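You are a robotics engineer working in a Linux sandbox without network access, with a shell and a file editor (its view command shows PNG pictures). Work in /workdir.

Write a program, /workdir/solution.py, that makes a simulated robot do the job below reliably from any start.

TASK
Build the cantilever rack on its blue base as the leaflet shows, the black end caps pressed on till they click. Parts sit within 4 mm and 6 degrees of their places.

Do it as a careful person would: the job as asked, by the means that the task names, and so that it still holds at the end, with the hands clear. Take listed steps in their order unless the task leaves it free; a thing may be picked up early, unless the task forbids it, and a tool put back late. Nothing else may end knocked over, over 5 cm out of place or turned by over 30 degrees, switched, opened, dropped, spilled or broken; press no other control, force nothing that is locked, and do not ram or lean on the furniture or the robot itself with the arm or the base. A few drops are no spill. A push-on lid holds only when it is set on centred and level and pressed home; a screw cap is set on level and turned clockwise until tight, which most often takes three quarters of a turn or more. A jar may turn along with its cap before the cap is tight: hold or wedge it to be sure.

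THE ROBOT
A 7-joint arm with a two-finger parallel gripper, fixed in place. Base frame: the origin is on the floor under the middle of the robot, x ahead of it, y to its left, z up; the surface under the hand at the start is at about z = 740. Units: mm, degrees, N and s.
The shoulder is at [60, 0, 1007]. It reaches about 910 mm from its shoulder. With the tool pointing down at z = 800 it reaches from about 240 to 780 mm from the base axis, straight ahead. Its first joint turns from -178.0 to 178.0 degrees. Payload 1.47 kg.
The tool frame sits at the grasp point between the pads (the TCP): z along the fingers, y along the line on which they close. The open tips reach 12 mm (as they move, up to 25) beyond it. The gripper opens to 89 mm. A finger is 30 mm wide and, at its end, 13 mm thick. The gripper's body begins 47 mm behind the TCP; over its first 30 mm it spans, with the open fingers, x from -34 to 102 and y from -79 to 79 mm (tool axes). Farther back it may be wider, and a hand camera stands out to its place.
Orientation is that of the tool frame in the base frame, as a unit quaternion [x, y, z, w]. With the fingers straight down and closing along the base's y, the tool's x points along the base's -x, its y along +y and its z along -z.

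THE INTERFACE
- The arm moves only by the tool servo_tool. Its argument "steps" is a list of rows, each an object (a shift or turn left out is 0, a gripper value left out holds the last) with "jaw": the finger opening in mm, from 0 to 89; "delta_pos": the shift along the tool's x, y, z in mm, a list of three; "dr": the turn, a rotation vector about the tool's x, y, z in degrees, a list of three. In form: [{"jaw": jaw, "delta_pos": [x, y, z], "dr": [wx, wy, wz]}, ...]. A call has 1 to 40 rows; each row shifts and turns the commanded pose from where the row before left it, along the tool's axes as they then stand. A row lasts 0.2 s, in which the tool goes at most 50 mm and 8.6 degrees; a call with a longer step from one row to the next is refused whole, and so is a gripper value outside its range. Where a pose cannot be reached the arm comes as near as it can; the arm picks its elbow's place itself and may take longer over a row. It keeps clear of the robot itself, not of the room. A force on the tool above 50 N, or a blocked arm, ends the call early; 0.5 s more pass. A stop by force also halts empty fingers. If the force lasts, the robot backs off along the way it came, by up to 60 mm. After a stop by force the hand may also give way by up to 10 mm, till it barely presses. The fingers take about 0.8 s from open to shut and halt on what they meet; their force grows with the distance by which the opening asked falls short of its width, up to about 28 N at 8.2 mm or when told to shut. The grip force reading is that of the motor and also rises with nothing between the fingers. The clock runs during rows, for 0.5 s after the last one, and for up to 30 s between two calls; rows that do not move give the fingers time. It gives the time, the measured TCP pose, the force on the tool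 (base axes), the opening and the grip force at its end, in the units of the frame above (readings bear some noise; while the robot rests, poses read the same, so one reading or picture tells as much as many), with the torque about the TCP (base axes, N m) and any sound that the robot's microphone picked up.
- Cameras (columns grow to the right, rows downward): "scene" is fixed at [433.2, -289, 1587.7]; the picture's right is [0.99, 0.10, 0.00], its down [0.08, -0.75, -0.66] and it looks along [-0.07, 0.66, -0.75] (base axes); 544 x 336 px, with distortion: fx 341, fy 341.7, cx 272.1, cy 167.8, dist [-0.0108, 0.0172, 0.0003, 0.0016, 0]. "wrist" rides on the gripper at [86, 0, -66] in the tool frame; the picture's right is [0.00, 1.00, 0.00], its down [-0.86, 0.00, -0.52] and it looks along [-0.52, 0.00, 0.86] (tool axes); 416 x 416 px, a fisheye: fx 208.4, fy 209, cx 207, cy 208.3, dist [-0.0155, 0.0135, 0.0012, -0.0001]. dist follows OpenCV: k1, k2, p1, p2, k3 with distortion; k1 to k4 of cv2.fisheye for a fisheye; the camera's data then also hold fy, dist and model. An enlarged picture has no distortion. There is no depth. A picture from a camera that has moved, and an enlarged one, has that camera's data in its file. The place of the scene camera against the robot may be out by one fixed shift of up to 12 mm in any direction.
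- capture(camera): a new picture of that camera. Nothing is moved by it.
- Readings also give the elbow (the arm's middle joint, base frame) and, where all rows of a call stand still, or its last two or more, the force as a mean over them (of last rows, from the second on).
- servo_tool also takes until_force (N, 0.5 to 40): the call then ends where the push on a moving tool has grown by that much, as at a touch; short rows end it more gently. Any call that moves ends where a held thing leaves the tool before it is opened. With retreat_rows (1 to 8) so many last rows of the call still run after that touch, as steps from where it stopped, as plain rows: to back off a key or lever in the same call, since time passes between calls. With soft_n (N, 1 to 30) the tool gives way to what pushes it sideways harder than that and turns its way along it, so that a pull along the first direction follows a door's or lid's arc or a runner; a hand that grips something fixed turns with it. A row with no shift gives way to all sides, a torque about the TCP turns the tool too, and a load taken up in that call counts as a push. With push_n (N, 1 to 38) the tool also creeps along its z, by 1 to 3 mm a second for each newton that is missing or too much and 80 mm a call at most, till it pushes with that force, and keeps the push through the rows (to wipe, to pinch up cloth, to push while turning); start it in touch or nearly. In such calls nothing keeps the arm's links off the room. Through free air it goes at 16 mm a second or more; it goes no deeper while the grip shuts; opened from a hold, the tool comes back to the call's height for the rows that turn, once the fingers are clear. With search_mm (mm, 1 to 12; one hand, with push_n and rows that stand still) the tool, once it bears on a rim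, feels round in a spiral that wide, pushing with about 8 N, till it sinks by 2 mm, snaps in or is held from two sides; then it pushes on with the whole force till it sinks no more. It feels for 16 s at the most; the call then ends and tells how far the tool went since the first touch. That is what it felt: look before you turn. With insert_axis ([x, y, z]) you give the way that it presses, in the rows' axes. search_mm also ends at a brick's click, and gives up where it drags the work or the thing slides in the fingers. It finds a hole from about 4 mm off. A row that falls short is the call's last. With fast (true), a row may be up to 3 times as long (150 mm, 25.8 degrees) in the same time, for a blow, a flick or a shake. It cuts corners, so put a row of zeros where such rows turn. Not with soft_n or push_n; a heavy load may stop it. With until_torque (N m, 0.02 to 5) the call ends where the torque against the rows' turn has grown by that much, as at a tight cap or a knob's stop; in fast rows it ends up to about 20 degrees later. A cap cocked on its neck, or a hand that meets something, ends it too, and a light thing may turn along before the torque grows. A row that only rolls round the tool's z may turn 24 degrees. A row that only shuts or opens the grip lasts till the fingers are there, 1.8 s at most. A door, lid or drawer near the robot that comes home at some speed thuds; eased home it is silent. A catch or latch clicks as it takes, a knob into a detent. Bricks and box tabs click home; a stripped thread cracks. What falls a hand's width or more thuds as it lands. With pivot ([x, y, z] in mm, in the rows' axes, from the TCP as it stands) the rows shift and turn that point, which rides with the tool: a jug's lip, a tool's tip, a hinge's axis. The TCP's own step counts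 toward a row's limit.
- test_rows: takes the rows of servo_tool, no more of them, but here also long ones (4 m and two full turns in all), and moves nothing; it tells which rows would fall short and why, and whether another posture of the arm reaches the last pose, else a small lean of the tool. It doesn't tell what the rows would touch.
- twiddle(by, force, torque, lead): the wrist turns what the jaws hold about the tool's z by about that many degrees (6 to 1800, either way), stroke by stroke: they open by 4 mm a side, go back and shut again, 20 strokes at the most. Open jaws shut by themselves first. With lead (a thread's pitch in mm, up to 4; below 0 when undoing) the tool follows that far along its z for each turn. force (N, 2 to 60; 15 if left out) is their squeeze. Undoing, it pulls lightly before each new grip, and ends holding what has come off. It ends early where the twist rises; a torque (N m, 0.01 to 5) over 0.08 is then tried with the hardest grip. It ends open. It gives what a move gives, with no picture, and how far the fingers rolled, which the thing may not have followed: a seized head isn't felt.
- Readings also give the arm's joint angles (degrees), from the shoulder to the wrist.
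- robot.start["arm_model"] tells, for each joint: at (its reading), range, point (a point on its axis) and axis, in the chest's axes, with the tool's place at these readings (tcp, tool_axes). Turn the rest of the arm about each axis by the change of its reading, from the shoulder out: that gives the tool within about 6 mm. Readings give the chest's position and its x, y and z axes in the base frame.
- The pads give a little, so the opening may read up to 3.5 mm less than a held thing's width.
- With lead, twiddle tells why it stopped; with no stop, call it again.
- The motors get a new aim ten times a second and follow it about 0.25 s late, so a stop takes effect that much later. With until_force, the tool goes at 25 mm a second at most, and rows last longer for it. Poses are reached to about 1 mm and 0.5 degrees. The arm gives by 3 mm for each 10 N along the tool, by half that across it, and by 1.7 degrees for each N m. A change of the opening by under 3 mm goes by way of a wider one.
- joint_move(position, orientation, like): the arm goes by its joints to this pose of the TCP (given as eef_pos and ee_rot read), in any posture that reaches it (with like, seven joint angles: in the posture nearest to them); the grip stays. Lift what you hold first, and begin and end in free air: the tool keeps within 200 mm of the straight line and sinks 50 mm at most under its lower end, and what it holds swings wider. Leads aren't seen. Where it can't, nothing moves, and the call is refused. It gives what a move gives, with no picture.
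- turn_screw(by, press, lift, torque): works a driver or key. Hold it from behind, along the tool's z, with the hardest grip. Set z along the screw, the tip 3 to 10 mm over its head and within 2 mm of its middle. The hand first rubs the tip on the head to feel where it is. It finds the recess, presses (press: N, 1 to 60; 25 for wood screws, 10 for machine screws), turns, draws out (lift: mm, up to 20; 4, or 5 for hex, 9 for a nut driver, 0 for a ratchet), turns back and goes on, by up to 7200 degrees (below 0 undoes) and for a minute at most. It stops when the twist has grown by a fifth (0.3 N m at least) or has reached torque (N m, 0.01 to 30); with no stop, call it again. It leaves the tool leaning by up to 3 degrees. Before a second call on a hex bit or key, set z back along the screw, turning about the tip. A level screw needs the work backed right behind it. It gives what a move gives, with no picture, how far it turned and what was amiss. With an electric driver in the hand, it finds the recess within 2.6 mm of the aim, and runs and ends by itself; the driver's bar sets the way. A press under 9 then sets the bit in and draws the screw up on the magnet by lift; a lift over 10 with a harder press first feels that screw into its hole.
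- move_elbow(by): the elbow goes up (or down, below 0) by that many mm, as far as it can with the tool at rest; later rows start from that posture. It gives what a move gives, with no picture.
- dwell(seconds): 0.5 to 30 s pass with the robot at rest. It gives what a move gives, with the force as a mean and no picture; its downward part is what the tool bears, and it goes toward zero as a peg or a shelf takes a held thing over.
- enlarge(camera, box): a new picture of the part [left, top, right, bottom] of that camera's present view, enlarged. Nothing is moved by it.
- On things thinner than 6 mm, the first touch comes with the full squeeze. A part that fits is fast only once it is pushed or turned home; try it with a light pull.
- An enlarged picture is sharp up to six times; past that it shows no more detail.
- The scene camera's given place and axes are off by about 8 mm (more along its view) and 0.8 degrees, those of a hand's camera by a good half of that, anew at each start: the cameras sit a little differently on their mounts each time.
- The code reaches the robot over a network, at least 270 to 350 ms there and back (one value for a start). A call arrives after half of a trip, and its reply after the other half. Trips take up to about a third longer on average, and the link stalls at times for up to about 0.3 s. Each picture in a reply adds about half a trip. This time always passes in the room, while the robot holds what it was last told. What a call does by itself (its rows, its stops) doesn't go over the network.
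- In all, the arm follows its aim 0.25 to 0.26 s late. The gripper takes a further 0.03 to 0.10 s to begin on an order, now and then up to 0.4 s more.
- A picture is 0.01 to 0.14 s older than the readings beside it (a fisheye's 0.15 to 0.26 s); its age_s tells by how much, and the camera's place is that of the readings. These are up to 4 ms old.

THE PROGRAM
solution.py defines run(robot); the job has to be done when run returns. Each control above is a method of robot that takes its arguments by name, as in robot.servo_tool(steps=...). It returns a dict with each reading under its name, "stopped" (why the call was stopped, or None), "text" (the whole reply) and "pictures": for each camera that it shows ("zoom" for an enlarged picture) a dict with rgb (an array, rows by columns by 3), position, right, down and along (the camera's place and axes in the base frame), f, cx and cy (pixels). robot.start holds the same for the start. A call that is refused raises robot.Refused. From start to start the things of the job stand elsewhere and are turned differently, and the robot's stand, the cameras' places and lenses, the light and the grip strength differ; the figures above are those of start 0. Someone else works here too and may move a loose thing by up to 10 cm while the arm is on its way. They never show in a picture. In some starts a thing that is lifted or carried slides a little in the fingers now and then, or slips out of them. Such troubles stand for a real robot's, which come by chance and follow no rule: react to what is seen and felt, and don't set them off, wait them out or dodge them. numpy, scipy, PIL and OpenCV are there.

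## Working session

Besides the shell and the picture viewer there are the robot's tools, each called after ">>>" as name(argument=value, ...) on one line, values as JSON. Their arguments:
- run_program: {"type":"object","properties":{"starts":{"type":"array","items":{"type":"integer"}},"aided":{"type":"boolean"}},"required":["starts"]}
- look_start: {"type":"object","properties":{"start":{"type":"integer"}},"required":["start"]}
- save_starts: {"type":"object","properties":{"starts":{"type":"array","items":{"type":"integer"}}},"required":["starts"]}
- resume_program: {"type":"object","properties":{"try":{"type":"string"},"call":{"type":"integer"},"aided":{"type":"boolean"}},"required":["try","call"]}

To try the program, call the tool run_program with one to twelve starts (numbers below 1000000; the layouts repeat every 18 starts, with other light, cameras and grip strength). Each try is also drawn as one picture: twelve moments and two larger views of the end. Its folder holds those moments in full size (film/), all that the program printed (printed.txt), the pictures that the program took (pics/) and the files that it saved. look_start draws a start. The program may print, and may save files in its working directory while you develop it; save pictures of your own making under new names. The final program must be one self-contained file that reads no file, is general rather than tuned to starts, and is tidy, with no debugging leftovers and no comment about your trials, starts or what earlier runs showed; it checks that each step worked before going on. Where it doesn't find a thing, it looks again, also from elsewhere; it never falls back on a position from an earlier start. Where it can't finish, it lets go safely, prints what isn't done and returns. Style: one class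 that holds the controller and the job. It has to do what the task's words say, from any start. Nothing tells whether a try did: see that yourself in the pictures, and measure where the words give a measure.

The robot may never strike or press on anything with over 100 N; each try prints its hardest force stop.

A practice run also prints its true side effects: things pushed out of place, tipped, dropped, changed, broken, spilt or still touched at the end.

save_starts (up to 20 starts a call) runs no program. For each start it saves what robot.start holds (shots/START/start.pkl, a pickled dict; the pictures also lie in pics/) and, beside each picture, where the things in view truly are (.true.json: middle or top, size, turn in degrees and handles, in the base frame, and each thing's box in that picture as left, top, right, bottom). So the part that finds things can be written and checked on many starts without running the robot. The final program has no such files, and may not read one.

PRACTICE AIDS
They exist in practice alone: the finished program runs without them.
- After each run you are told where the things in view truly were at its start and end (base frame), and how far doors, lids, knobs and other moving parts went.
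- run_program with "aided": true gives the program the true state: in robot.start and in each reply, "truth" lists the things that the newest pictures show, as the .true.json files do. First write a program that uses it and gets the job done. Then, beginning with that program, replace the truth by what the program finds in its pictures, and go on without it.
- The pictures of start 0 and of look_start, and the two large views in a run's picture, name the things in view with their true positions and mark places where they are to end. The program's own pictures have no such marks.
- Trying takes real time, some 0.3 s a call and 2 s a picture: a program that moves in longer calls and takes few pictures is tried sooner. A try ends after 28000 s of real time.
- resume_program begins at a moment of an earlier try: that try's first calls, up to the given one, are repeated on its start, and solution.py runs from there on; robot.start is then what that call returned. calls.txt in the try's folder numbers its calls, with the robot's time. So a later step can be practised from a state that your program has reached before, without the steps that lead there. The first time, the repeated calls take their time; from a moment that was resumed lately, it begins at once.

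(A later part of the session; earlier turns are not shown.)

```bash
cd /workdir/dev/src; cat g_see.py
```

```text
    # ------------------------------------------------------------ seeing

    def add(self, kind, pose):
        self.things.append(Record(kind=kind, pose=pose, slot=None, tries=0, judged=False, stays=False))
        return self.things[-1]

    def all_of(self, kind):
        return [thing for thing in self.things if thing.kind == kind]

    def scenery(self, *without):
        """The boxes of all known things but these, and their colours."""
        things = [thing for thing in self.things if thing not in without]
        return (np.concatenate([np.zeros((0, 4, 4))] + [t.pose @ SHAPES[t.kind].boxes for t in things]),
                np.concatenate([np.zeros(0, int)] + [SHAPES[t.kind].colours for t in things]))

    def make_view(self, picture, gap):
        axes = np.array([picture['right'], picture['down'], picture['along']]).T
        tool = frame(Rotation.from_matrix(axes).as_matrix(), picture['position']) @ inverse(CAMERA)
        rgb = picture['rgb']
        if not self.greys:
            self.greys.append(table_colour(rgb[:len(rgb) * 3 // 5], np.array([150, 147, 137]), 0.2))
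        grey = table_colour(rgb, np.median(self.greys, axis=0), 0.07) if picture['f'] > 130 else self.greys[0]
        self.greys.append(grey)
        return Record(
            tool=tool, f=picture['f'], centre=np.array([picture['cx'], picture['cy']]),
            tone=((rgb / grey) ** 1.6).astype(np.float32), label=colour_labels(rgb, grey),
            hand=tool @ np.concatenate([fingers(gap), HAND[[0, 2]]]))

    def best_views(self, views, points, count):
        """The views that show the most of these points, and the most sharply."""
        merits = []
        for view in views:
            eye = view.tool @ self.mount
            pixels, depth = project(view, eye, points)
            shown = (labels_at(view.label, pixels) != HIDDEN) & np.isinf(ray_hits(eye[:3, 3], points, view.hand)).all(1)
            merits.append(shown.mean() * np.sqrt(view.f / depth.mean()))
        return [views[k] for k in np.argsort(merits)[::-1][:count] if merits[k] > 0]

    def sights(self, views, kind, pose, *without, count=6):
        """The best views of a thing, each with its camera's pose and the other boxes that lie in line with it."""
        boxes, colours = self.scenery(*without)
        result = []
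        for view in self.best_views(views, moved(pose, SHAPES[kind].inside[:12]), count):
            eye = view.tool @ self.mount
            every = np.concatenate([boxes, view.hand])
            line = eye[:3, 3] + np.linspace(0.1, 1.2, 12)[:, None] * (pose[:3, 3] - eye[:3, 3])
            near = box_distance(line, every).min(0) < SHAPES[kind].reach + 45
            result.append((view, eye, every[near], np.r_[colours, [BLACK] * len(view.hand)][near]))
        return result

    @staticmethod
    def edge_evidence(kind, pose, sights, reach):
        """Rows for the thing's pose and the camera's mount, offsets, weights, scales, and the share that fits."""
        local = inverse(pose)
        table, fitting, total = [np.zeros((0, 15))], 0, 0
        for view, eye, boxes, colours in sights:
            eye = local @ eye
            points, out, offset, found, grain, clear = match_edges(SHAPES[kind], eye, view, reach, (local @ boxes, colours))
            fitting += clear @ (found & (np.abs(offset) < 0.5 + 0.7 * grain))
            total += clear.sum()
            points, out, offset, grain, clear = (array[found] for array in (points, out, offset, grain, clear))
            seen = (points - eye[:3, 3]) @ eye[:3, :3]
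            weight = clear ** 2 * min(1, 25 / max(len(points), 1)) / ((0.4 * grain) ** 2 + (0.001 * seen[:, 2]) ** 2 + 0.02)
            table.append(np.c_[edge_rows(points, out), -edge_rows(seen, out @ eye[:3, :3]), offset, weight,
                               np.maximum(reach / 5, 0.15 + 0.4 * grain)])
        return np.vstack(table), fitting / (total + 5)

    def fit(self, kind, pose, sights, reaches, holds):
        """The pose nearby at which the thing's outline meets the edges in the pictures, and how well it does."""
        start, share = pose, 0
        for reach in reaches:
            table, share = self.edge_evidence(kind, pose, sights, reach)
            pose = stepped(pose, robust_step(table[:, :6], *table[:, 12:].T, holds, difference(start, pose)))
        return pose, share

    @staticmethod
    def coverage(kind, pose, sights, labels=None):
        """For each view: the thing's visible area, the part with its colour, and the sum of its votes."""
        local = inverse(pose)
        return np.array([match_faces(SHAPES[kind], local @ eye, view, labels[view] if labels else view.label,
                                     (local @ boxes, colours))
                         for view, eye, boxes, colours in sights]).reshape(-1, 3)

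    def calibrate(self, pose, views, reaches):
        """Fit the camera's place on the hand together with the base's pose, and give that pose."""
        holds = block_diag(FLAT, firmness((5, 5, 9, 0.5, 0.5, 0.5)))
        for reach in reaches:
            sights = self.sights(views, 'base', pose, *self.all_of('base'), count=12)
            table = self.edge_evidence('base', pose, sights, reach)[0]
            drift = np.r_[difference(levelled(pose), pose), difference(CAMERA, self.mount)]
            step = robust_step(table[:, :12], *table[:, 12:].T, holds, drift)
            self.mount, pose = stepped(self.mount, step[6:]), stepped(pose, step[:6])
        return pose

    def unclaimed(self, views, colour, *without):
        """Each view's labels without the hand, and without what known things of this colour account for."""
        boxes, colours = self.scenery(*without)
        labels = {}
        for view in views:
            eye = view.tool @ self.mount
            label = labels[view] = view.label.copy()
            known = boxes if colour == BLACK else boxes[(colours == colour) | (colours == PRINT)]
            label[(label == colour) & outline_mask(view, eye, known, 2.5)] = CLAIMED
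            label[outline_mask(view, eye, view.hand, 2)] = HIDDEN
        return labels

    def likelihood(self, views, labels, votes, corner, pitch, size):
        """The mean vote of the views at each point of a grid."""
        table = np.float32(np.c_[votes, np.arange(CLAIMED + 1) != HIDDEN])
        total = np.zeros((*size, 2), np.float32)
        for view in views:
            total += spread_over(view, view.tool @ self.mount, table[labels[view]], corner, pitch, size)
        return total[..., 0] / np.maximum(total[..., 1], 2)

    def over_table(self, heights):
        """The corner, pitch and size of the grid that lies at these evenly spaced heights over the table's cells."""
        return (self.table.cells[0, 0] + heights[0] * UP, (CELL, CELL, heights[-1] - heights[len(heights) - 2]),
                (*self.table.within.shape, len(heights)))

    def sweep(self, volume, samples, weights, headings):
        """The few poses flat on the table at which weighted samples meet the most in a volume over its cells."""
        padded = np.pad(np.moveaxis(volume, 2, 0), ((0, 0), (60, 60), (60, 60))).astype(np.float32)
        rows, columns = self.table.within.shape
        scores = np.zeros((len(headings), rows, columns), np.float32)
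        for score, heading in zip(scores, headings):
            for (i, j, k), weight in zip(np.rint(moved(turn(z=heading), samples) / CELL).astype(int), weights):
                score += np.float32(weight) * padded[k, 60 + i:60 + i + rows, 60 + j:60 + j + columns]
        scores *= self.table.within
        poses = []
        while len(poses) < 3 and scores.max() > 0:
            k, i, j = np.unravel_index(scores.argmax(), scores.shape)
            poses.append(shift(*self.table.cells[i, j]) @ turn(z=headings[k]))
            scores[np.abs(headings - headings[k]) < 20, max(i - 3, 0):i + 4, max(j - 3, 0):j + 4] = 0
        return poses

    def find_leaflet(self, views):
        """The leaflet stands where all views agree on its print."""
        total = squares = count = 0
        for view in views:
            light = np.log(view.tone.mean(2) + 0.05)
            ink = cv2.GaussianBlur(light, (0, 0), view.f / 130) - cv2.GaussianBlur(light, (0, 0), view.f / 40)
            ink = np.tanh(12 * ink) * (cv2.blur(np.float32(view.label == GREY), (9, 9)) > 0.3)
            ink[outline_mask(view, view.tool @ self.mount, view.hand, 6)] = 0
            seen = spread_over(view, view.tool @ self.mount, ink, *self.over_table(CELL * np.arange(46)))
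            total, squares, count = total + seen, squares + seen ** 2, count + (seen != 0)
        face = SHAPES['leaflet'].face[SHAPES['leaflet'].normal[:, 2] > 0.5]
        face = moved(LEAFLET_LEAN, face[face[:, 1] > 25])
        headings = np.arange(-60, 60, 1.5) + azimuth(self.table.top[:3, 3]) - 90
        poses = self.sweep((total ** 2 - squares) / np.maximum(count, 3), face, np.ones(len(face)), headings)
        self.things = [thing for thing in self.things if thing.kind != 'leaflet']
        if poses:
            self.add('leaflet', poses[0] @ LEAFLET_LEAN)

    def flat_poses(self, views, labels, kind):
        """The likeliest poses of the base or of a holder."""
        form = SHAPES[kind]
        spread = np.arange(-160, 161, 9.0)
        samples = np.array(list(product(spread, spread, [form.boxes[0, 2, 3]])))
        outside = box_distance(samples, form.boxes).min(1)
        inner, ring = outside < 0, (outside > 4) & (outside < 14)
        volume = self.likelihood(views, labels, VOTES[form.colours[0]], *self.over_table([1.7 * samples[0, 2]]))
        weights = inner / inner.sum() - 0.6 * ring / ring.sum()
        poses = self.sweep(volume, samples[inner | ring] * (1, 1, 0), weights[inner | ring], np.arange(0, 180, 5))
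        return [pose @ turn(z=half) for pose in poses for half in (0, 180)]

    def find_holders(self, views):
        """Find the wooden holders that aren't known yet, the clearest first, since they look much alike."""
        while True:
            labels = self.unclaimed(views, WOOD)
            fits = [(self.appraise(kind, pose, self.sights(views, kind, pose), labels, (10, 10, 5, 3, 2)), kind)
                    for kind in HOLDERS if not self.all_of(kind) for pose in self.flat_poses(views, labels, kind)]
            fits = [(fit.score * fit.share, fit.pose, kind) for fit, kind in fits if fit.sound]
            if not fits:
                return
            _, pose, kind = max(fits, key=lambda fit: fit[0])
            self.add(kind, pose)

    def place_base(self, views):
        """Find the base, and by it the camera's true place on the hand."""
        labels = self.unclaimed(views, BLUE)
        trials = []
        for pose in self.flat_poses(views, labels, 'base')[:2]:
            self.mount = CAMERA
            pose = self.calibrate(pose, views, (16, 12, 8, 5, 3))
            trials.append((self.appraise('base', pose, self.sights(views, 'base', pose), labels, (2,)), self.mount))
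        best, self.mount = max(trials, key=lambda trial: trial[0].score, default=(None, CAMERA))
        return best and best.sound and self.add('base', best.pose)

    def plausibility(self, kind, pose, *without):
        """Less for a part that is sunk into other things, and less if they don't bear it up."""
        if kind not in PARTS:
            return 1.0
        form = SHAPES[kind]
        solid = np.concatenate([self.scenery(*without)[0], GROUND[None]])
        solid = solid[box_distance(pose[None, :3, 3], solid)[0] < form.reach + 5]
        if len(solid) == 0:
            return 0.5
        points = moved(pose, np.vstack([form.edge, form.face]))
        distance = box_distance(points, solid).min(1)
        touching = (points[distance < 3.5] - moved(pose, form.centre[None]))[:, :2].astype(np.float32)
        borne = len(touching) > 2 and cv2.pointPolygonTest(cv2.convexHull(touching), (0.0, 0.0), True) > -3
        return 0.95 ** max(-distance.min() - 2, 0) * (1 if borne else 0.75)

    def appraise(self, kind, pose, sights, labels, reaches, *without):
        """Fit the thing from this pose on, and tell how well the views bear it out."""
        form = SHAPES[kind]
        pose, share = self.fit(kind, pose, sights, reaches, leeway(kind, pose))
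        area, right, gain = self.coverage(kind, pose, sights, labels).T
        showing = ((right > 0.4 * area) & (right > 0.03 * form.area.sum())).sum()
        score = gain.sum() * (0.1 + share) * self.plausibility(kind, pose, *without)
        if kind == 'cap' and pose[2, 2] < 0.9:
            score *= 0.7
        sound = share > 0.35 and showing >= 2 and gain.sum() > 0.3 * area.sum()
        sound &= moved(pose, form.vertices)[:, 2].min() > TABLE_Z - 6
        DEBUG(kind, pose[:3, 3], pose[2, :3], round(share, 2), showing, round(gain.sum() / (area.sum() + 1), 2), self.plausibility(kind, pose, *without), int(score))
        return SimpleNamespace(pose=pose, share=share, score=score, sound=sound)

    def best_variant(self, kind, pose, sights, labels, *without):
        """The best fit among the poses in which the part's main piece fills the same space."""
        spine, _, variants = SPINES[kind]
        poses = [pose @ spine @ variant @ inverse(spine) for variant in variants]
        if kind == 'cap' or (kind == 'upright' and abs(pose[2, 2]) > 0.98):
            poses = [self.lowered(kind, pose, *without) for pose in poses]
        odds = [self.plausibility(kind, pose, *without) for pose in poses]
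        fits = [self.appraise(kind, pose, sights, labels, (4, 3, 2), *without)
                for pose, chance in zip(poses, odds) if chance > 0.5 * max(odds)]
        return max(fits, key=lambda fit: fit.score)

    def lowered(self, kind, pose, *without):
        """The pose moved up or down till the thing rests on the table or on a holder."""
        boxes, colours = self.scenery(*without)
        rises = TABLE_Z - moved(pose, SHAPES[kind].vertices)[:, 2].min() + np.arange(0, 40, 2.0)
        poses = np.array([shift(z=rise) @ pose for rise in rises])
        return poses[(clearance(poses[:, None] @ SHAPES[kind].boxes, boxes[colours == WOOD], 0) > -1.5).argmax()]

    def rough_poses(self, kind, seed, views, labels):
        """A few poses near the seed in which the part lies within what all views show of its colour."""
        form = SHAPES[kind]
        pitch = np.clip(form.reach / 20, 2.5, 6)
        spine, leans, _ = SPINES[kind]
        room = form.reach + 10
        low = np.r_[seed[:2] - 2 * room, max(TABLE_Z - 1.5 * pitch, seed[2] - 2 * form.reach - 10)]
        size = np.ceil(np.array([4 * room, 4 * room, 2 * form.reach + 50]) / pitch).astype(int) + 3
        volume = self.likelihood(views, labels, VOTES[form.colours[0]], low, (pitch,) * 3, size)
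        volume[:, :, [0, 1, -1]] = -1
        inside = moved(inverse(spine) @ form.boxes[0], np.random.default_rng(0).uniform(-0.9, 0.9, (60, 3)))
        turns = [turn(z=yaw) @ turn(y=lean) for lean in leans
                 for yaw in np.arange(0, 360 if 0 < lean < 90 else 180, np.clip(500 / form.reach, 5, 20))
                 if lean or yaw < 1]
        anchors = np.argwhere(volume > 0.35)
        anchors = anchors[np.linalg.norm(low[:2] + pitch * anchors[:, :2] - seed[:2], axis=1) < room]
        if len(anchors) == 0:
            return []
        anchors = anchors[::len(anchors) // 2000 + 1]
        padded = np.pad(volume, ((0, 0), (0, 0), (30, 30)), constant_values=-1).copy()
        strides = np.array(padded.strides) // padded.itemsize
        cells = np.rint(moved(np.array(turns), inside) / pitch).astype(int) @ strides
        scores = np.array([padded.take(((anchors + (0, 0, 30)) @ strides)[:, None] + row).mean(1) for row in cells])
        poses = []
        axes = np.array(turns)[:, :3, 2]
        while len(poses) < 4 and scores.max() > 0.15:
            k, a = np.unravel_index(scores.argmax(), scores.shape)
            poses.append(shift(*low + pitch * anchors[a]) @ turns[k])
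            alike = np.abs(axes @ axes[k]) > np.cos(2 * pitch / form.reach + 0.05)
            scores[np.ix_(alike, np.linalg.norm(anchors - anchors[a], axis=1) < 3.5)] = 0
        return [pose @ turn(x=flip) @ turn(z=roll) @ inverse(spine) for pose in poses for flip in (0, 180)
                for roll in {'pin': [0], 'cap': range(0, 90, 15)}.get(kind, range(0, 360, 30))]

    def recognise(self, kind, seed, views, labels):
        """Try to account for what is seen at the seed as a part of this kind."""
        form, (spine, _, variants) = SHAPES[kind], SPINES[kind]
        near = self.best_views(views, seed + min(form.reach / 2, 20) * CORNERS, 6)
        poses = self.rough_poses(kind, seed, near, labels)
        if not poses:
            return False
        first = np.clip(form.reach / 6, 4, 10)
        sights = self.sights(views, kind, poses[0])
        for slide in (True, False):
            gains = [self.coverage(kind, pose, sights[:4], labels)[:, 2].sum() for pose in poses]
            fits = [self.appraise(kind, poses[k], sights, labels, (first, first, first / 2, 3))
                    for k in np.argsort(gains)[::-1][:5 if slide else 3]]
            best = max(fits, key=lambda fit: fit.score)
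            if not slide or form.reach < 100:
                break
            poses = [best.pose @ spine @ shift(z=z) @ variant @ inverse(spine)
                     for z in range(-72, 73, 8) for variant in variants]
        if best.share > 0.2:
            best = self.best_variant(kind, best.pose, self.sights(views, kind, best.pose), labels)
        return best.sound and self.add(kind, best.pose)

    def find(self, views, kind, heights):
        """Look at these heights for the parts of this kind that aren't known yet; gives the spots that stay unclear."""
        form = SHAPES[kind]
        spot = np.sort(halves(form.boxes[0]))[1]
        points = self.table.cells[:, :, None] + UP * heights[:, None]
        untried = (self.table.inset > (5 if kind == 'cap' else -20)) & (radius(self.table.cells) < 900)
        unclear, odds = [], None
        for place in self.rejected:
            if sum(np.linalg.norm(other - place) < 10 for other in self.rejected) > 1:
                untried &= np.linalg.norm(self.table.cells[..., :2] - place[:2], axis=2) > 25
        while len(unclear) < 5 and len(self.all_of(kind)) < form.count:
            if odds is None:
                labels = self.unclaimed(views, form.colours[0])
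                odds = self.likelihood(views, labels, VOTES[form.colours[0]], *self.over_table(heights))
                odds = np.maximum(odds, 0)
                odds = cv2.GaussianBlur(odds, (0, 0), spot / 10) - 1.5 * cv2.GaussianBlur(odds, (0, 0), 6)
            best = np.unravel_index((odds * untried[..., None]).argmax(), odds.shape)
            if odds[best] < 0.1 or not untried[best[:2]]:
                break
            if self.recognise(kind, points[best], views, labels):
                odds = None
            else:
                untried &= np.linalg.norm(points[:, :, 0, :2] - points[best][:2], axis=2) > 2 * spot + 10
                unclear.append(points[best])
        return unclear

    def map_table(self, views):
        """Find the grey work table among its neighbours, as a grid of cells that are on it."""
        steps = np.arange(-1320, 1321, CELL)
        cells = np.stack(np.meshgrid(steps + SHOULDER[0], steps, [TABLE_Z], indexing='ij'), -1)[:, :, 0]
        votes = self.likelihood(views, self.unclaimed(views, GREY), TABLE_VOTES, cells[0, 0], (CELL,) * 3,
                                (*cells.shape[:2], 1))[..., 0]
        middle = (len(steps) // 2,) * 2
        trials = []
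        for heading in np.arange(0, 360, 1.5):
            turned = cv2.warpAffine(votes, cv2.getRotationMatrix2D(middle, -heading, 1), votes.shape)
            score = cv2.blur(turned, tuple(np.int32(2 * halves(TABLE)[1::-1] / CELL).tolist()))
            near = (np.abs(steps[:, None]) < 500) & (steps > 400) & (steps < 900)
            i, j = np.unravel_index(np.where(near, score, -1).argmax(), score.shape)
            trials.append((score[i, j], heading, steps[i], steps[j]))
        _, heading, x, y = max(trials)
        top = shift(SHOULDER[0]) @ turn(z=heading) @ shift(x, y) @ TABLE
        inset = -box_distance(cells.reshape(-1, 3), top[None]).reshape(votes.shape)
        j, i, columns, rows = cv2.boundingRect(np.uint8(inset > -20))
        crop = np.s_[i:i + rows, j:j + columns]
        self.table = SimpleNamespace(cells=cells[crop], inset=inset[crop], within=inset[crop] > -20, top=top)
```

```bash
cd /workdir/dev/src; cat h_move.py
```

```text
    # ------------------------------------------------------------ moving

    def call(self, control, **arguments):
        reply = getattr(self.robot, control)(**arguments)
        self.resting = control in ('dwell', 'enlarge')
        self.heard += str(reply.get('heard', ''))
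        if 'eef_pos' in reply:
            self.reading = reply
            self.tool = frame(Rotation.from_quat(reply['ee_rot']).as_matrix(), reply['eef_pos'] - self.bias)
            self.carry_along()
            if self.held and (reply['finger_gap'] < 3 or 'left the tool' in str(reply['stopped'])):
                lost, self.held = self.held, None
                self.forget(lost)
                raise Stuck(f'the {lost.kind} slipped out of the fingers')
        return reply

    def forget(self, thing):
        """Strike a thing from what is known, and note its spot for another look."""
        self.things.remove(thing)
        self.doubts.append(thing.pose[:3, 3].copy())
        if thing.slot:
            thing.slot.part = None

    def carry_along(self):
        if self.held:
            self.held.pose = self.tool @ self.grip

    @property
    def joints(self):
        return np.array(self.reading['joint angles'], float)

    def obstacles(self, *without):
        """The boxes of all that stands on the table and around it, but these things and what is held."""
        boxes = [self.scenery(self.held, *without)[0], [POLE, COLUMN], self.reserved]
        return np.concatenate(boxes + [leaflet.pose @ LEAFLET_BACK for leaflet in self.all_of('leaflet')])

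    def free_space(self, joints, enough):
        """How near the arm, the hand and what it holds come to anything in each posture."""
        body = np.concatenate([HAND, fingers(self.reading['finger_gap'])]
                              + ([self.grip @ SHAPES[self.held.kind].boxes] if self.held else []))
        obstacles = np.concatenate([self.obstacles(), [GROUND]])
        return np.minimum(clearance(tool_poses(joints)[:, None] @ body, obstacles, enough),
                          self.arm_space(joints, enough))

    def arm_space(self, joints, enough, *without):
        obstacles = np.concatenate([self.obstacles(*without), [GROUND]])
        return clearance(link_boxes(joints), obstacles[(obstacles != COLUMN).any((1, 2))], enough)

    def is_free(self, start, end):
        """Whether the way between two postures, straight in the joints, keeps well clear of everything."""
        share = np.linspace(0, 1, int(np.abs(end - start).max() / 2.5) + 3)
        joints = start + share[:, None] * (end - start)
        space = self.free_space(joints, 30)
        places = tool_poses(joints)[:, :3, 3]
        need = np.minimum(space[0] - 1 + 0.1 * np.linalg.norm(places - places[0], axis=1),
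                          space[-1] - 1 + 0.1 * np.linalg.norm(places - places[-1], axis=1))
        return (space >= np.minimum(need, 25)).all()

    def exposure(self, joints):
        """How badly the held part would fare if it fell in each posture: from a height, or near the table's edge."""
        places = (tool_poses(joints) @ self.grip)[:, :3, 3]
        return (places[:, 2] - TABLE_Z) / 120 + np.clip(100 - self.inset(places), 0, 130) / 30

    def waypoints(self, ends):
        """Postures that lie scattered above two postures and between them, and some with the arm drawn in."""
        near = ends[0] + np.r_[np.zeros(36), np.ones(36), self.random.random(40)][:, None] * (ends[1] - ends[0])
        poses = tool_poses(near)
        poses[72:, 2, 3] = tool_poses(ends)[:, 2, 3].min()
        for pose, offset in zip(poses, self.random.uniform((-200, -110, 10), (160, 110, 400), (len(near), 3))):
            pose[:3, 3] += turn(z=azimuth(pose[:3, 3]))[:3, :3] @ offset * self.random.uniform(0.25, 1)
        over, reached = solve_joints(poses, near, 7)
        tucked = ends[0] + self.random.integers(0, 3, (16, 7)) / 2 * (ends[1] - ends[0])
        tucked[:, 1:4:2] = self.random.uniform((-30, 60), (15, 120), (16, 2))
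        nodes = np.vstack([over[reached & (np.abs(over - near).max(1) < 90)], tucked])
        return nodes[np.isfinite(awkwardness(nodes))]

    def route(self, goal, direct):
        """A short free way from here to the posture goal; with a part in the hand, a low one over the table."""
        ends = np.array([self.joints, goal])
        if direct and not self.held and self.is_free(*ends):
            return [goal]
        nodes = self.waypoints(ends)
        space = self.free_space(nodes, 60)
        nodes, cramp = np.vstack([ends, nodes[space > 26]]), np.r_[0, 0, 60 - space[space > 26]]
        length = np.linalg.norm((nodes[:, None] - nodes) * (1, 1, 1, 1, 0.4, 0.4, 0.2), axis=2) + 20
        if self.held:
            middles = self.exposure((nodes[:, None] + nodes).reshape(-1, 7) / 2).reshape(length.shape)
            length *= 1 + (4 * middles + middles.diagonal() + middles.diagonal()[:, None]) / 6
        length += 20 + cramp + cramp[:, None]
        if not direct:
            length[0, 1] = length[1, 0] = np.inf
        free = set()
        for _ in range(400):
            distance, previous = dijkstra(length, indices=0, return_predecessors=True)
            if np.isinf(distance[1]):
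                break
            way = [1]
            while way[0]:
                way.insert(0, previous[way[0]])
            for i, j in sorted(set(zip(way, way[1:])) - free, key=min):
                if not self.is_free(nodes[i], nodes[j]):
                    length[i, j] = length[j, i] = np.inf
                    break
                free.add((i, j))
            else:
                return list(nodes[way[1:]])
        return []

    def swing_to(self, goal):
        """Move the joints straight to this posture, in legs that keep near the straight line."""
        start = self.joints
        span = np.abs(goal - start).max()
        places = tool_poses(start + np.linspace(0, 1, 9)[:, None] * (goal - start))[:, :3, 3]
        bulge = np.linalg.norm(places - np.linspace(places[0], places[-1], 9), axis=1).max()
        if bulge < 110 and places[:, 2].min() > places[[0, -1], 2].min() - 25 and span < 170:
            pose = tool_poses(goal[None])[0]
            try:
                return span < 0.3 or self.check(self.call(
                    'joint_move', position=pose[:3, 3].tolist(), like=goal.tolist(),
                    orientation=Rotation.from_matrix(pose[:3, :3]).as_quat().tolist()))
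            except self.robot.Refused:
                if span < 30:
                    raise
        self.swing_to((start + goal) / 2)
        return self.swing_to(goal)

    def check(self, reply):
        """A move that was to be free and was stopped has met something that isn't known."""
        if reply['stopped']:
            self.doubts.append(self.tool[:3, 3].copy())
            raise Stuck(f"a move was stopped: {reply['stopped']}")

    def travel(self, goal):
        """Go to this posture by a free way."""
        direct = True
        for _ in range(4):
            try:
                for joints in self.route(goal, direct):
                    self.swing_to(joints)
                    if (joints == goal).all():
                        return
            except self.robot.Refused:
                direct = False
        raise Stuck('there is no free way')

    def go(self, tool, like):
        """Bring the tool to this pose by a free way, in a posture like the given one."""
        joints, reached = solve_joints(tool[None], like[None])
        if not reached[0]:
            raise Stuck('a pose is out of reach')
        self.travel(joints[0])

    def glide(self, *poses, pace=40.0, **options):
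        """Move the tool through these poses on straight lines, at pace mm a row, then let it come to rest."""
        rows, last = [], self.tool
        for pose in poses:
            step = difference(last, pose)
            count = int(max(np.linalg.norm(step[:3]) / pace, np.linalg.norm(step[3:]) / 7)) + 1
            for aim in [stepped(last, step * (k + 1) / count) for k in range(count)]:
                row = difference(last, aim).round(1)
                rows.append({'delta_pos': row[:3].tolist(), 'dr': row[3:].tolist()})
                last = stepped(last, row)
        rows.append({})
        for first in range(0, len(rows), 40):
            reply = self.call('servo_tool', steps=rows[first:first + 40], **options)
            if reply['stopped']:
                break
        return reply

    def set_jaw(self, gap):
        return self.call('servo_tool', steps=[{'jaw': float(gap)}])

    # ------------------------------------------------------------ looking

    def photograph(self, points, least=26):
        """An enlarged picture of these points from where the hand is."""
        if not self.resting:
            self.call('dwell', seconds=0.5)
        lens = self.robot.start['pictures']['wrist']
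        shown = np.isinf(ray_hits(self.mount[:3, 3], moved(inverse(self.tool), points), HAND[:3])).all(1)
        local = moved(inverse(self.tool @ self.mount), points[shown] if shown.any() else points)
        angle = np.arctan2(np.hypot(*local[:, :2].T), local[:, 2])
        pixels = unit(local[:, :2]) * angle[:, None] * lens['f'] + (lens['cx'], lens['cy'])
        half = np.clip(np.ptp(pixels, axis=0).max() / 2, least, 0.68 * lens['f'])
        middle = np.clip((pixels.min(0) + pixels.max(0)) / 2, half, np.array(lens['rgb'].shape[1::-1]) - half)
        reply = self.call('enlarge', camera='wrist', box=np.r_[middle - half, middle + half].astype(int).tolist())
        view = self.make_view(reply['pictures']['zoom'], self.reading['finger_gap'])
        self.bias += 0.3 * (self.tool - view.tool)[:3, 3]
        self.tool = view.tool
        self.carry_along()
        return view

    def look(self, centre, reach, earlier=(), distances=(300, 380, 460), leans=(12, 24, 36), rolls=(0,), near=None):
        """Picture a disc from a free place, and from another side than the earlier views do."""
        poses, slants = [], []
        for distance, lean, heading, roll in product(distances, leans, range(0, 360, 30), rolls):
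            back = (turn(z=heading) @ turn(y=lean))[:3, 2]
            place = centre + distance * back
            outward = turn(z=azimuth(place) + roll)[:3, 0]
            side = unit(np.cross(outward, back))
            axes = np.array([np.cross(back, side), side, -back]).T
            poses.append(frame(axes, place) @ turn(y=min(20, 2500 / reach + 3)) @ shift(*-CAMERA[:3, 3]))
            slants.append(np.r_[back, distance])
        slants = np.array(slants)
        joints, cost = postures(np.array(poses))
        cost += slants[:, 3] / 150 + np.abs(joints - (self.joints if near is None else near)).max(1) / 90
        cost += 2 * (slants[:, 2] > np.cos(np.radians(min(leans) + 1)))
        for view in earlier:
            parallax = np.degrees(np.arccos(slants[:, :3] @ unit((view.tool @ CAMERA)[:3, 3] - centre) * 0.9999))
            cost += (np.maximum(45 - parallax, 0) / 18) ** 2
        tall = self.scenery(self.held)[0]
        tall = tall[box_distance(centre[None], tall)[0] > 25]
        if len(tall):
            hits = ray_hits(centre, centre + slants[:, :3], tall @ np.diag([1.2, 1.2, 1.2, 1]))
            cost += 5 * (hits.min(1) < slants[:, 3])
        good = np.flatnonzero(np.isfinite(cost))
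        good = good[self.free_space(joints[good], 30) >= 30]
        for k in good[np.argsort(cost[good])][:4]:
            try:
                self.travel(joints[k])
            except Stuck:
                continue
            return [self.photograph(centre + reach * np.r_[np.eye(3)[:2], -np.eye(3)[:2]] @ unit(poses[k][:3, :3].T))]
        return []

    def look_round(self, centre, reach, sides, **options):
        views = []
        for _ in range(sides):
            views += self.look(centre, reach, views, **options)
        return views
```

```bash
cd /workdir/dev/src; cat i_plan.py
```

```text
    # ------------------------------------------------------------ planning

    def loose(self, *kinds):
        return [thing for thing in self.things
                if thing.kind in (kinds or PARTS) and thing.slot is None and thing is not self.held]

    def rack(self):
        return [thing for thing in self.things if thing.slot]

    @staticmethod
    def site(pose, cost=0.0, way=WAY_DOWN, thing=None, slot=None, askew=0.0):
        """A pose at which a part is taken or left, its way there, and how much wider than usual the fingers open."""
        return Record(pose=pose, cost=cost, way=way, thing=thing, slot=slot, askew=askew)

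    def is_clear(self, kind, pose, way, least, *without):
        """Whether a part has room on its way to this pose."""
        shifts = np.vstack([np.linspace(a, b, 5)[:-1] for a, b in zip(way, way[1:])])
        bodies = displaced(pose[None], shifts[None])[0][:, None] @ SHAPES[kind].boxes
        return clearance(bodies, self.obstacles(*without), least + 1).min() > least

    def sources(self, thing, askew):
        """The sites at which a part can be taken: as it lies, or askew, so that the closing fingers turn it."""
        kind, pose = thing.kind, thing.pose
        cost = 2 * thing.tries + 25 * (not self.is_clear(kind, pose, WAY_DOWN, -3, thing))
        if kind == 'pin' and abs(pose[2, 2]) < 0.8:
            pose = pose @ turn(z=np.degrees(np.arctan2(pose[2, 1], pose[2, 0])))
        sites = [self.site(pose @ same, cost, thing=thing) for same in SYMMETRIES.get(kind, [turn()])]
        spine = pose @ SPINES[kind][0]
        if askew and abs(spine[2, 2]) < 0.8:
            reach = int(SHAPES[kind].reach / 35)
            for step, angle in product(range(-reach, reach + 1), (-40, -20, 20, 40)):
                middle = spine[:3, 3] + 28 * step * spine[:3, 2]
                turned = shift(*middle) @ turn(z=angle) @ shift(*-middle) @ pose
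                sites.append(self.site(turned, cost + 4 + abs(angle) / 4, thing=thing, askew=abs(angle)))
        return sites

    def goals(self, slots):
        sites = []
        for slot in slots:
            seat = seat_of(slot)
            if self.is_clear(slot.kind, seat, way_in(slot.kind, seat), -1, *self.rack()):
                sites += [self.site(seat @ same, slot.misses, way_in(slot.kind, seat), slot=slot)
                          for same in SYMMETRIES.get(slot.kind, [turn()])]
        return sites

    def inset(self, points):
        """How far these points lie within the table's edge."""
        return -box_distance(points.reshape(-1, 3) * (1, 1, 0) + TABLE_Z * UP, self.table.top[None]).reshape(points.shape[:-1])

    def roominess(self, points, reach, *without):
        """More for spots that have room for a thing, are easy to reach and lie far from anything tall."""
        boxes = np.concatenate([self.obstacles(*without), self.finished_rack()])
        distance = box_distance(points, boxes)
        tall = moved(boxes, CORNERS)[:, :, 2].max(1) > TABLE_Z + 90
        return (np.minimum(np.minimum(distance.min(1), self.inset(points) - 25), reach + 40)
                + 0.2 * np.minimum(distance[:, tall].min(1), 250) - 0.4 * np.maximum(np.abs(radius(points) - 460) - 70, 0))

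    def free_spots(self, reach, count):
        cells = self.table.cells[::3, ::3].reshape(-1, 3)
        merit, spots = self.roominess(cells, reach), []
        for _ in range(count):
            spots.append(cells[merit.argmax()])
            merit[np.linalg.norm(cells - spots[-1], axis=1) < 130] = -np.inf
        return spots

    def stations(self, kind, rests=None):
        """Sites on free spots of the table at which a part can be set down."""
        form = SHAPES[kind]
        sites = []
        for spot, (rest, cost), heading in product(self.free_spots(form.reach, 4), rests or RESTS[kind], range(0, 360, 30)):
            pose = turn(z=azimuth(spot) + heading) @ rest
            pose[:3, 3] = spot - UP * moved(pose, form.vertices)[:, 2].min()
            sites.append(self.site(pose, cost))
        bodies = np.array([site.pose for site in sites])[:, None] @ form.boxes
        inset = self.inset(moved(bodies, CORNERS)).min((1, 2))
        room = clearance(bodies, self.obstacles(), 25)
        return [site for site, free, gap in zip(sites, room, inset) if free > 20 and gap > 35]

    def drops(self, thing):
        """Sites at which a part can be let go just as it is turned now, on the table or a little above it."""
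        return [self.site(shift(z=z) @ site.pose, DROP + z / 2)
                for site in self.stations(thing.kind, [(frame(thing.pose[:3, :3]), 0)]) for z in (0, 6, 14)]

    def access(self, sites, grasps, widths):
        """What it costs to have the hand at each site with its grasp and width, and the arm's posture there."""
        tools = np.array([site.pose for site in sites]) @ grasps
        gaps = np.minimum(widths + PLAY + [site.askew for site in sites], WIDE_OPEN)
        sizes, which = np.unique(np.c_[gaps, gaps - widths], axis=0, return_inverse=True)
        hands = np.array([fingers(gap, stroke) for gap, stroke in sizes])[which]
        cost, joints = np.zeros(len(sites)), np.zeros((len(sites), 7))
        ways = np.array([site.way for site in sites])
        back = standoff(tools)[:, :3, 3] - tools[:, :3, 3]
        inward = -40 * tools[:, :3, 2]
        path = displaced(tools, np.stack([ways[:, 2], ways[:, 1] / 2, ways[:, 1], ways[:, :2].mean(1), ways[:, 0],
                                          inward / 2, inward, back], axis=1))
        for thing in dict.fromkeys(site.thing for site in sites):
            solid = np.concatenate([self.obstacles(thing), [GROUND]])
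            todo = np.flatnonzero([site.thing is thing for site in sites])
            for stages, (body, least, enough) in product((slice(1), slice(1, None)), ((hands, 1.2, 4), (HAND, 2, 16))):
                bodies = path[todo, stages, None] @ (HAND if body is HAND else body[todo, None])
                gap = clearance(bodies.reshape(len(todo), np.prod(bodies.shape[1:3]), 4, 4), solid, enough)
                cost[todo] += np.where(gap > least, enough / 7 * ((enough - gap) / (enough - least)) ** 2, np.inf)
                todo = todo[gap > least]
            todo = todo[[sites[k].askew > 0 for k in todo]]
            if len(todo):
                bodies = tools[todo, None] @ np.array([np.r_[fingers(gap), HAND] for gap in gaps[todo]])
                cost[todo[clearance(bodies, thing.pose @ SHAPES[thing.kind].boxes, 2) < 1.5]] = np.inf
        todo = np.flatnonzero(np.isfinite(cost))
        joints[todo], price = postures(tools[todo])
        cost[todo] += price / 2
        for stage in (0, 4, 7):
            todo = np.flatnonzero(np.isfinite(cost))
            there, reached = solve_joints(path[todo, stage], joints[todo], 5)
            reached &= (np.abs(there - joints[todo]).max(1, initial=0) < 50) & (self.arm_space(there, 15) > 12)
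            cost[todo] += np.where(reached, awkwardness(there) / 6, np.inf)
        return cost, joints

    def basic_costs(self, sites, grasps, widths, touches):
        """What each site costs with each grasp before any obstacle but the table is heeded."""
        poses = np.array([site.pose for site in sites])
        sizes, which = np.unique(widths, return_inverse=True)
        tips = np.array([fingers(width + PLAY)[:2] for width in sizes])[which]
        ends = np.concatenate([grasps[:, None] @ tips, grasps[:, None] @ HAND[1:5]], axis=1)
        corners = moved(ends, CORNERS).reshape(-1, 3).astype(np.float32)
        ups, up = np.unique(poses[:, 2, :3].round(4), axis=0, return_inverse=True)
        lowest = np.array([(corners @ row).reshape(len(grasps), -1).min(1) for row in ups])[up] + poses[:, 2, 3:]
        slant = np.degrees(np.arccos(np.clip(-poses[:, 2, :3] @ grasps[:, :3, 2].T, -1, 1)))
        cost = np.array([site.cost for site in sites])[:, None] + (slant / 60) ** 2
        for row, site in zip(cost, sites):
            if site.askew:
                row[np.linalg.norm(moved(site.pose - site.thing.pose, touches), axis=1) > 7] = np.inf
        return np.where((lowest > TABLE_Z + 1.2) & (slant < 97), cost, np.inf)

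    def plan(self, kind, sources, stations, goals):
        """The first move of the cheapest chain that brings a part from the hand or from a source to a goal.

        A link of the chain is a site and a grasp. Links start with a guessed cost, and those on the most
        promising chains are worked out until a whole chain is known.
        """
        if not goals or not (sources or self.held):
            return None
        grasps, widths, touches, quality = GRASPS[kind]
        if self.held:
            grasps, widths, quality = np.r_[grasps, [inverse(self.grip)]], np.r_[widths, self.width], np.r_[quality, 0]
        sites = sources + stations + goals
        start, via, end = np.split(np.arange(len(sites)), np.cumsum([len(sources), len(stations)]))
        basic = self.basic_costs(sites, grasps, widths, touches) + quality
        for row, site in zip(basic, sources):
            for failed in self.failed[kind]:
                row += 4 * ((np.abs(site.pose @ grasps - site.thing.pose @ failed) @ (30, 30, 30, 1)).max(1) < 20)
        if self.held and self.held.tries > 1:
            basic[end, -1] += 10 * self.held.tries
        cost, known, joints = basic + 2.5, np.zeros(basic.shape, bool), {}
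        while True:
            taken = np.r_[np.full(len(grasps) - 1, np.inf), 0] if self.held else cost[start].min(0)
            before, after = [taken], [cost[end].min(0)]
            for reach in (before, after) * 3:
                rest = (cost[via] + reach[-1]).min(1, keepdims=True) + 3
                reach.append(np.minimum(reach[-1], (cost[via] + rest).min(0, initial=np.inf)))
            through = cost.copy()
            through[start] += after[-1]
            through[end] += before[-1]
            through[via] += 3 + np.minimum(before[-1] + (cost[via] + after[-1]).min(1, keepdims=True),
                                           after[-1] + (cost[via] + before[-1]).min(1, keepdims=True))
            total = (before[-1] + after[0]).min()
            if np.isinf(total):
                return None
            if not (~known & (through < total + 1e-6)).any():
                break
            order = np.argsort(np.where(known, np.inf, through), axis=None)[:250 + known.sum() // 4]
            i, j = np.unravel_index(order[(~known & np.isfinite(through)).ravel()[order]], cost.shape)
            price, posture = self.access([sites[k] for k in i], grasps[j], widths[j])
            cost[i, j], known[i, j] = basic[i, j] + price, True
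            joints.update(zip(zip(i, j), posture))
        if self.held:
            j = len(grasps) - 1
            i = np.r_[via, end][through[np.r_[via, end], j].argmin()]
        else:
            i, j = np.unravel_index(through[start].argmin(), cost[start].shape)
        return Record(site=sites[i], grasp=grasps[j], width=widths[j], joints=joints[i, j], cost=total)

    def plan_from(self, things, stations, goals):
        """A plan for one of these loose parts; the hand stands askew to it only if it can't be had otherwise."""
        for askew in (False, True) if things else ():
            move = self.plan(things[0].kind, [site for thing in things for site in self.sources(thing, askew)],
                             stations, goals)
            if move:
                return move
        return None

    def plan_aside(self, thing):
        """A plan for taking a part to a free spot."""
        return self.plan_from([thing], [], self.stations(thing.kind) + self.drops(thing))

    def plan_push(self, thing):
        """A plan for pushing a part towards the open with the shut fingertips."""
        form, pose = SHAPES[thing.kind], thing.pose
        points, middle = moved(pose, form.vertices), moved(pose, form.centre[None])[0]
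        solid = self.obstacles(thing)
        least = min(clearance((shift(z=3) @ pose @ form.boxes)[None], solid, 0)[0], 0) - 1
        sites, tools = [], []
        for heading in range(0, 360, 15):
            ahead = turn(z=heading)[:3, 0]
            steps = np.arange(10, 91, 10)[:, None] * ahead
            free = clearance(displaced(pose[None], steps[None] + 3 * UP)[0][:, None] @ form.boxes, solid, 0) > least
            free &= self.inset(middle + steps) > min(self.inset(middle) - 2, 45)
            steps = steps[:free.cumprod().sum()][2::3]
            gains = np.diff(self.roominess(np.vstack([middle, middle + steps]), form.reach, thing)).cumsum()
            for (step, gain), lean, side, roll, depth in product(zip(steps, gains), (0, 20, 40), range(0, 360, 45),
                                                                 range(0, 360, 90), (9, 3)):
                if gain > 5 and (lean or not side):
                    tool = turn(z=heading + side) @ turn(y=lean) @ turn(z=roll - side) @ turn(x=180)
                    tips = moved(tool @ fingers(0)[:4], CORNERS).reshape(-1, 3)
                    back = (tips @ ahead).max() + ((middle - points) @ ahead).max() + 4
                    tool[:3, 3] = middle - back * ahead - tool[:3, 2] * fingertip(0) * (1, 1, 0)
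                    tool[:3, 3] += ahead * (tool[:3, 2] @ ahead) * fingertip(0)
                    tool[2, 3] = max(middle[2] - depth, points[:, 2].min() + 2.5) - tips[:, 2].min()
                    way = np.outer((1, 1, 0), step + 4 * ahead) + np.outer((40, 0, 0), UP)
                    sites.append(self.site(pose, (lean / 30) ** 2 + (roll % 180 == 0) + 3 / depth - gain / 8, way, thing))
                    tools.append(tool)
        if not sites or self.pushes > 12:
            return None
        tools = np.array(tools)
        cost, joints = self.access(sites, inverse(pose) @ tools, np.full(len(sites), -PLAY))
        for back in (0, 20, 40):
            bodies = tools[:, None] @ shift(z=-back) @ np.r_[fingers(0), HAND]
            cost[clearance(bodies, pose @ form.boxes, 2) < 1.5] = np.inf
        k = np.argmin(cost + [site.cost for site in sites])
        if np.isfinite(cost[k]):
            return Record(site=sites[k], grasp=inverse(pose) @ tools[k], width=-PLAY, joints=joints[k], cost=cost[k])
        return None
```

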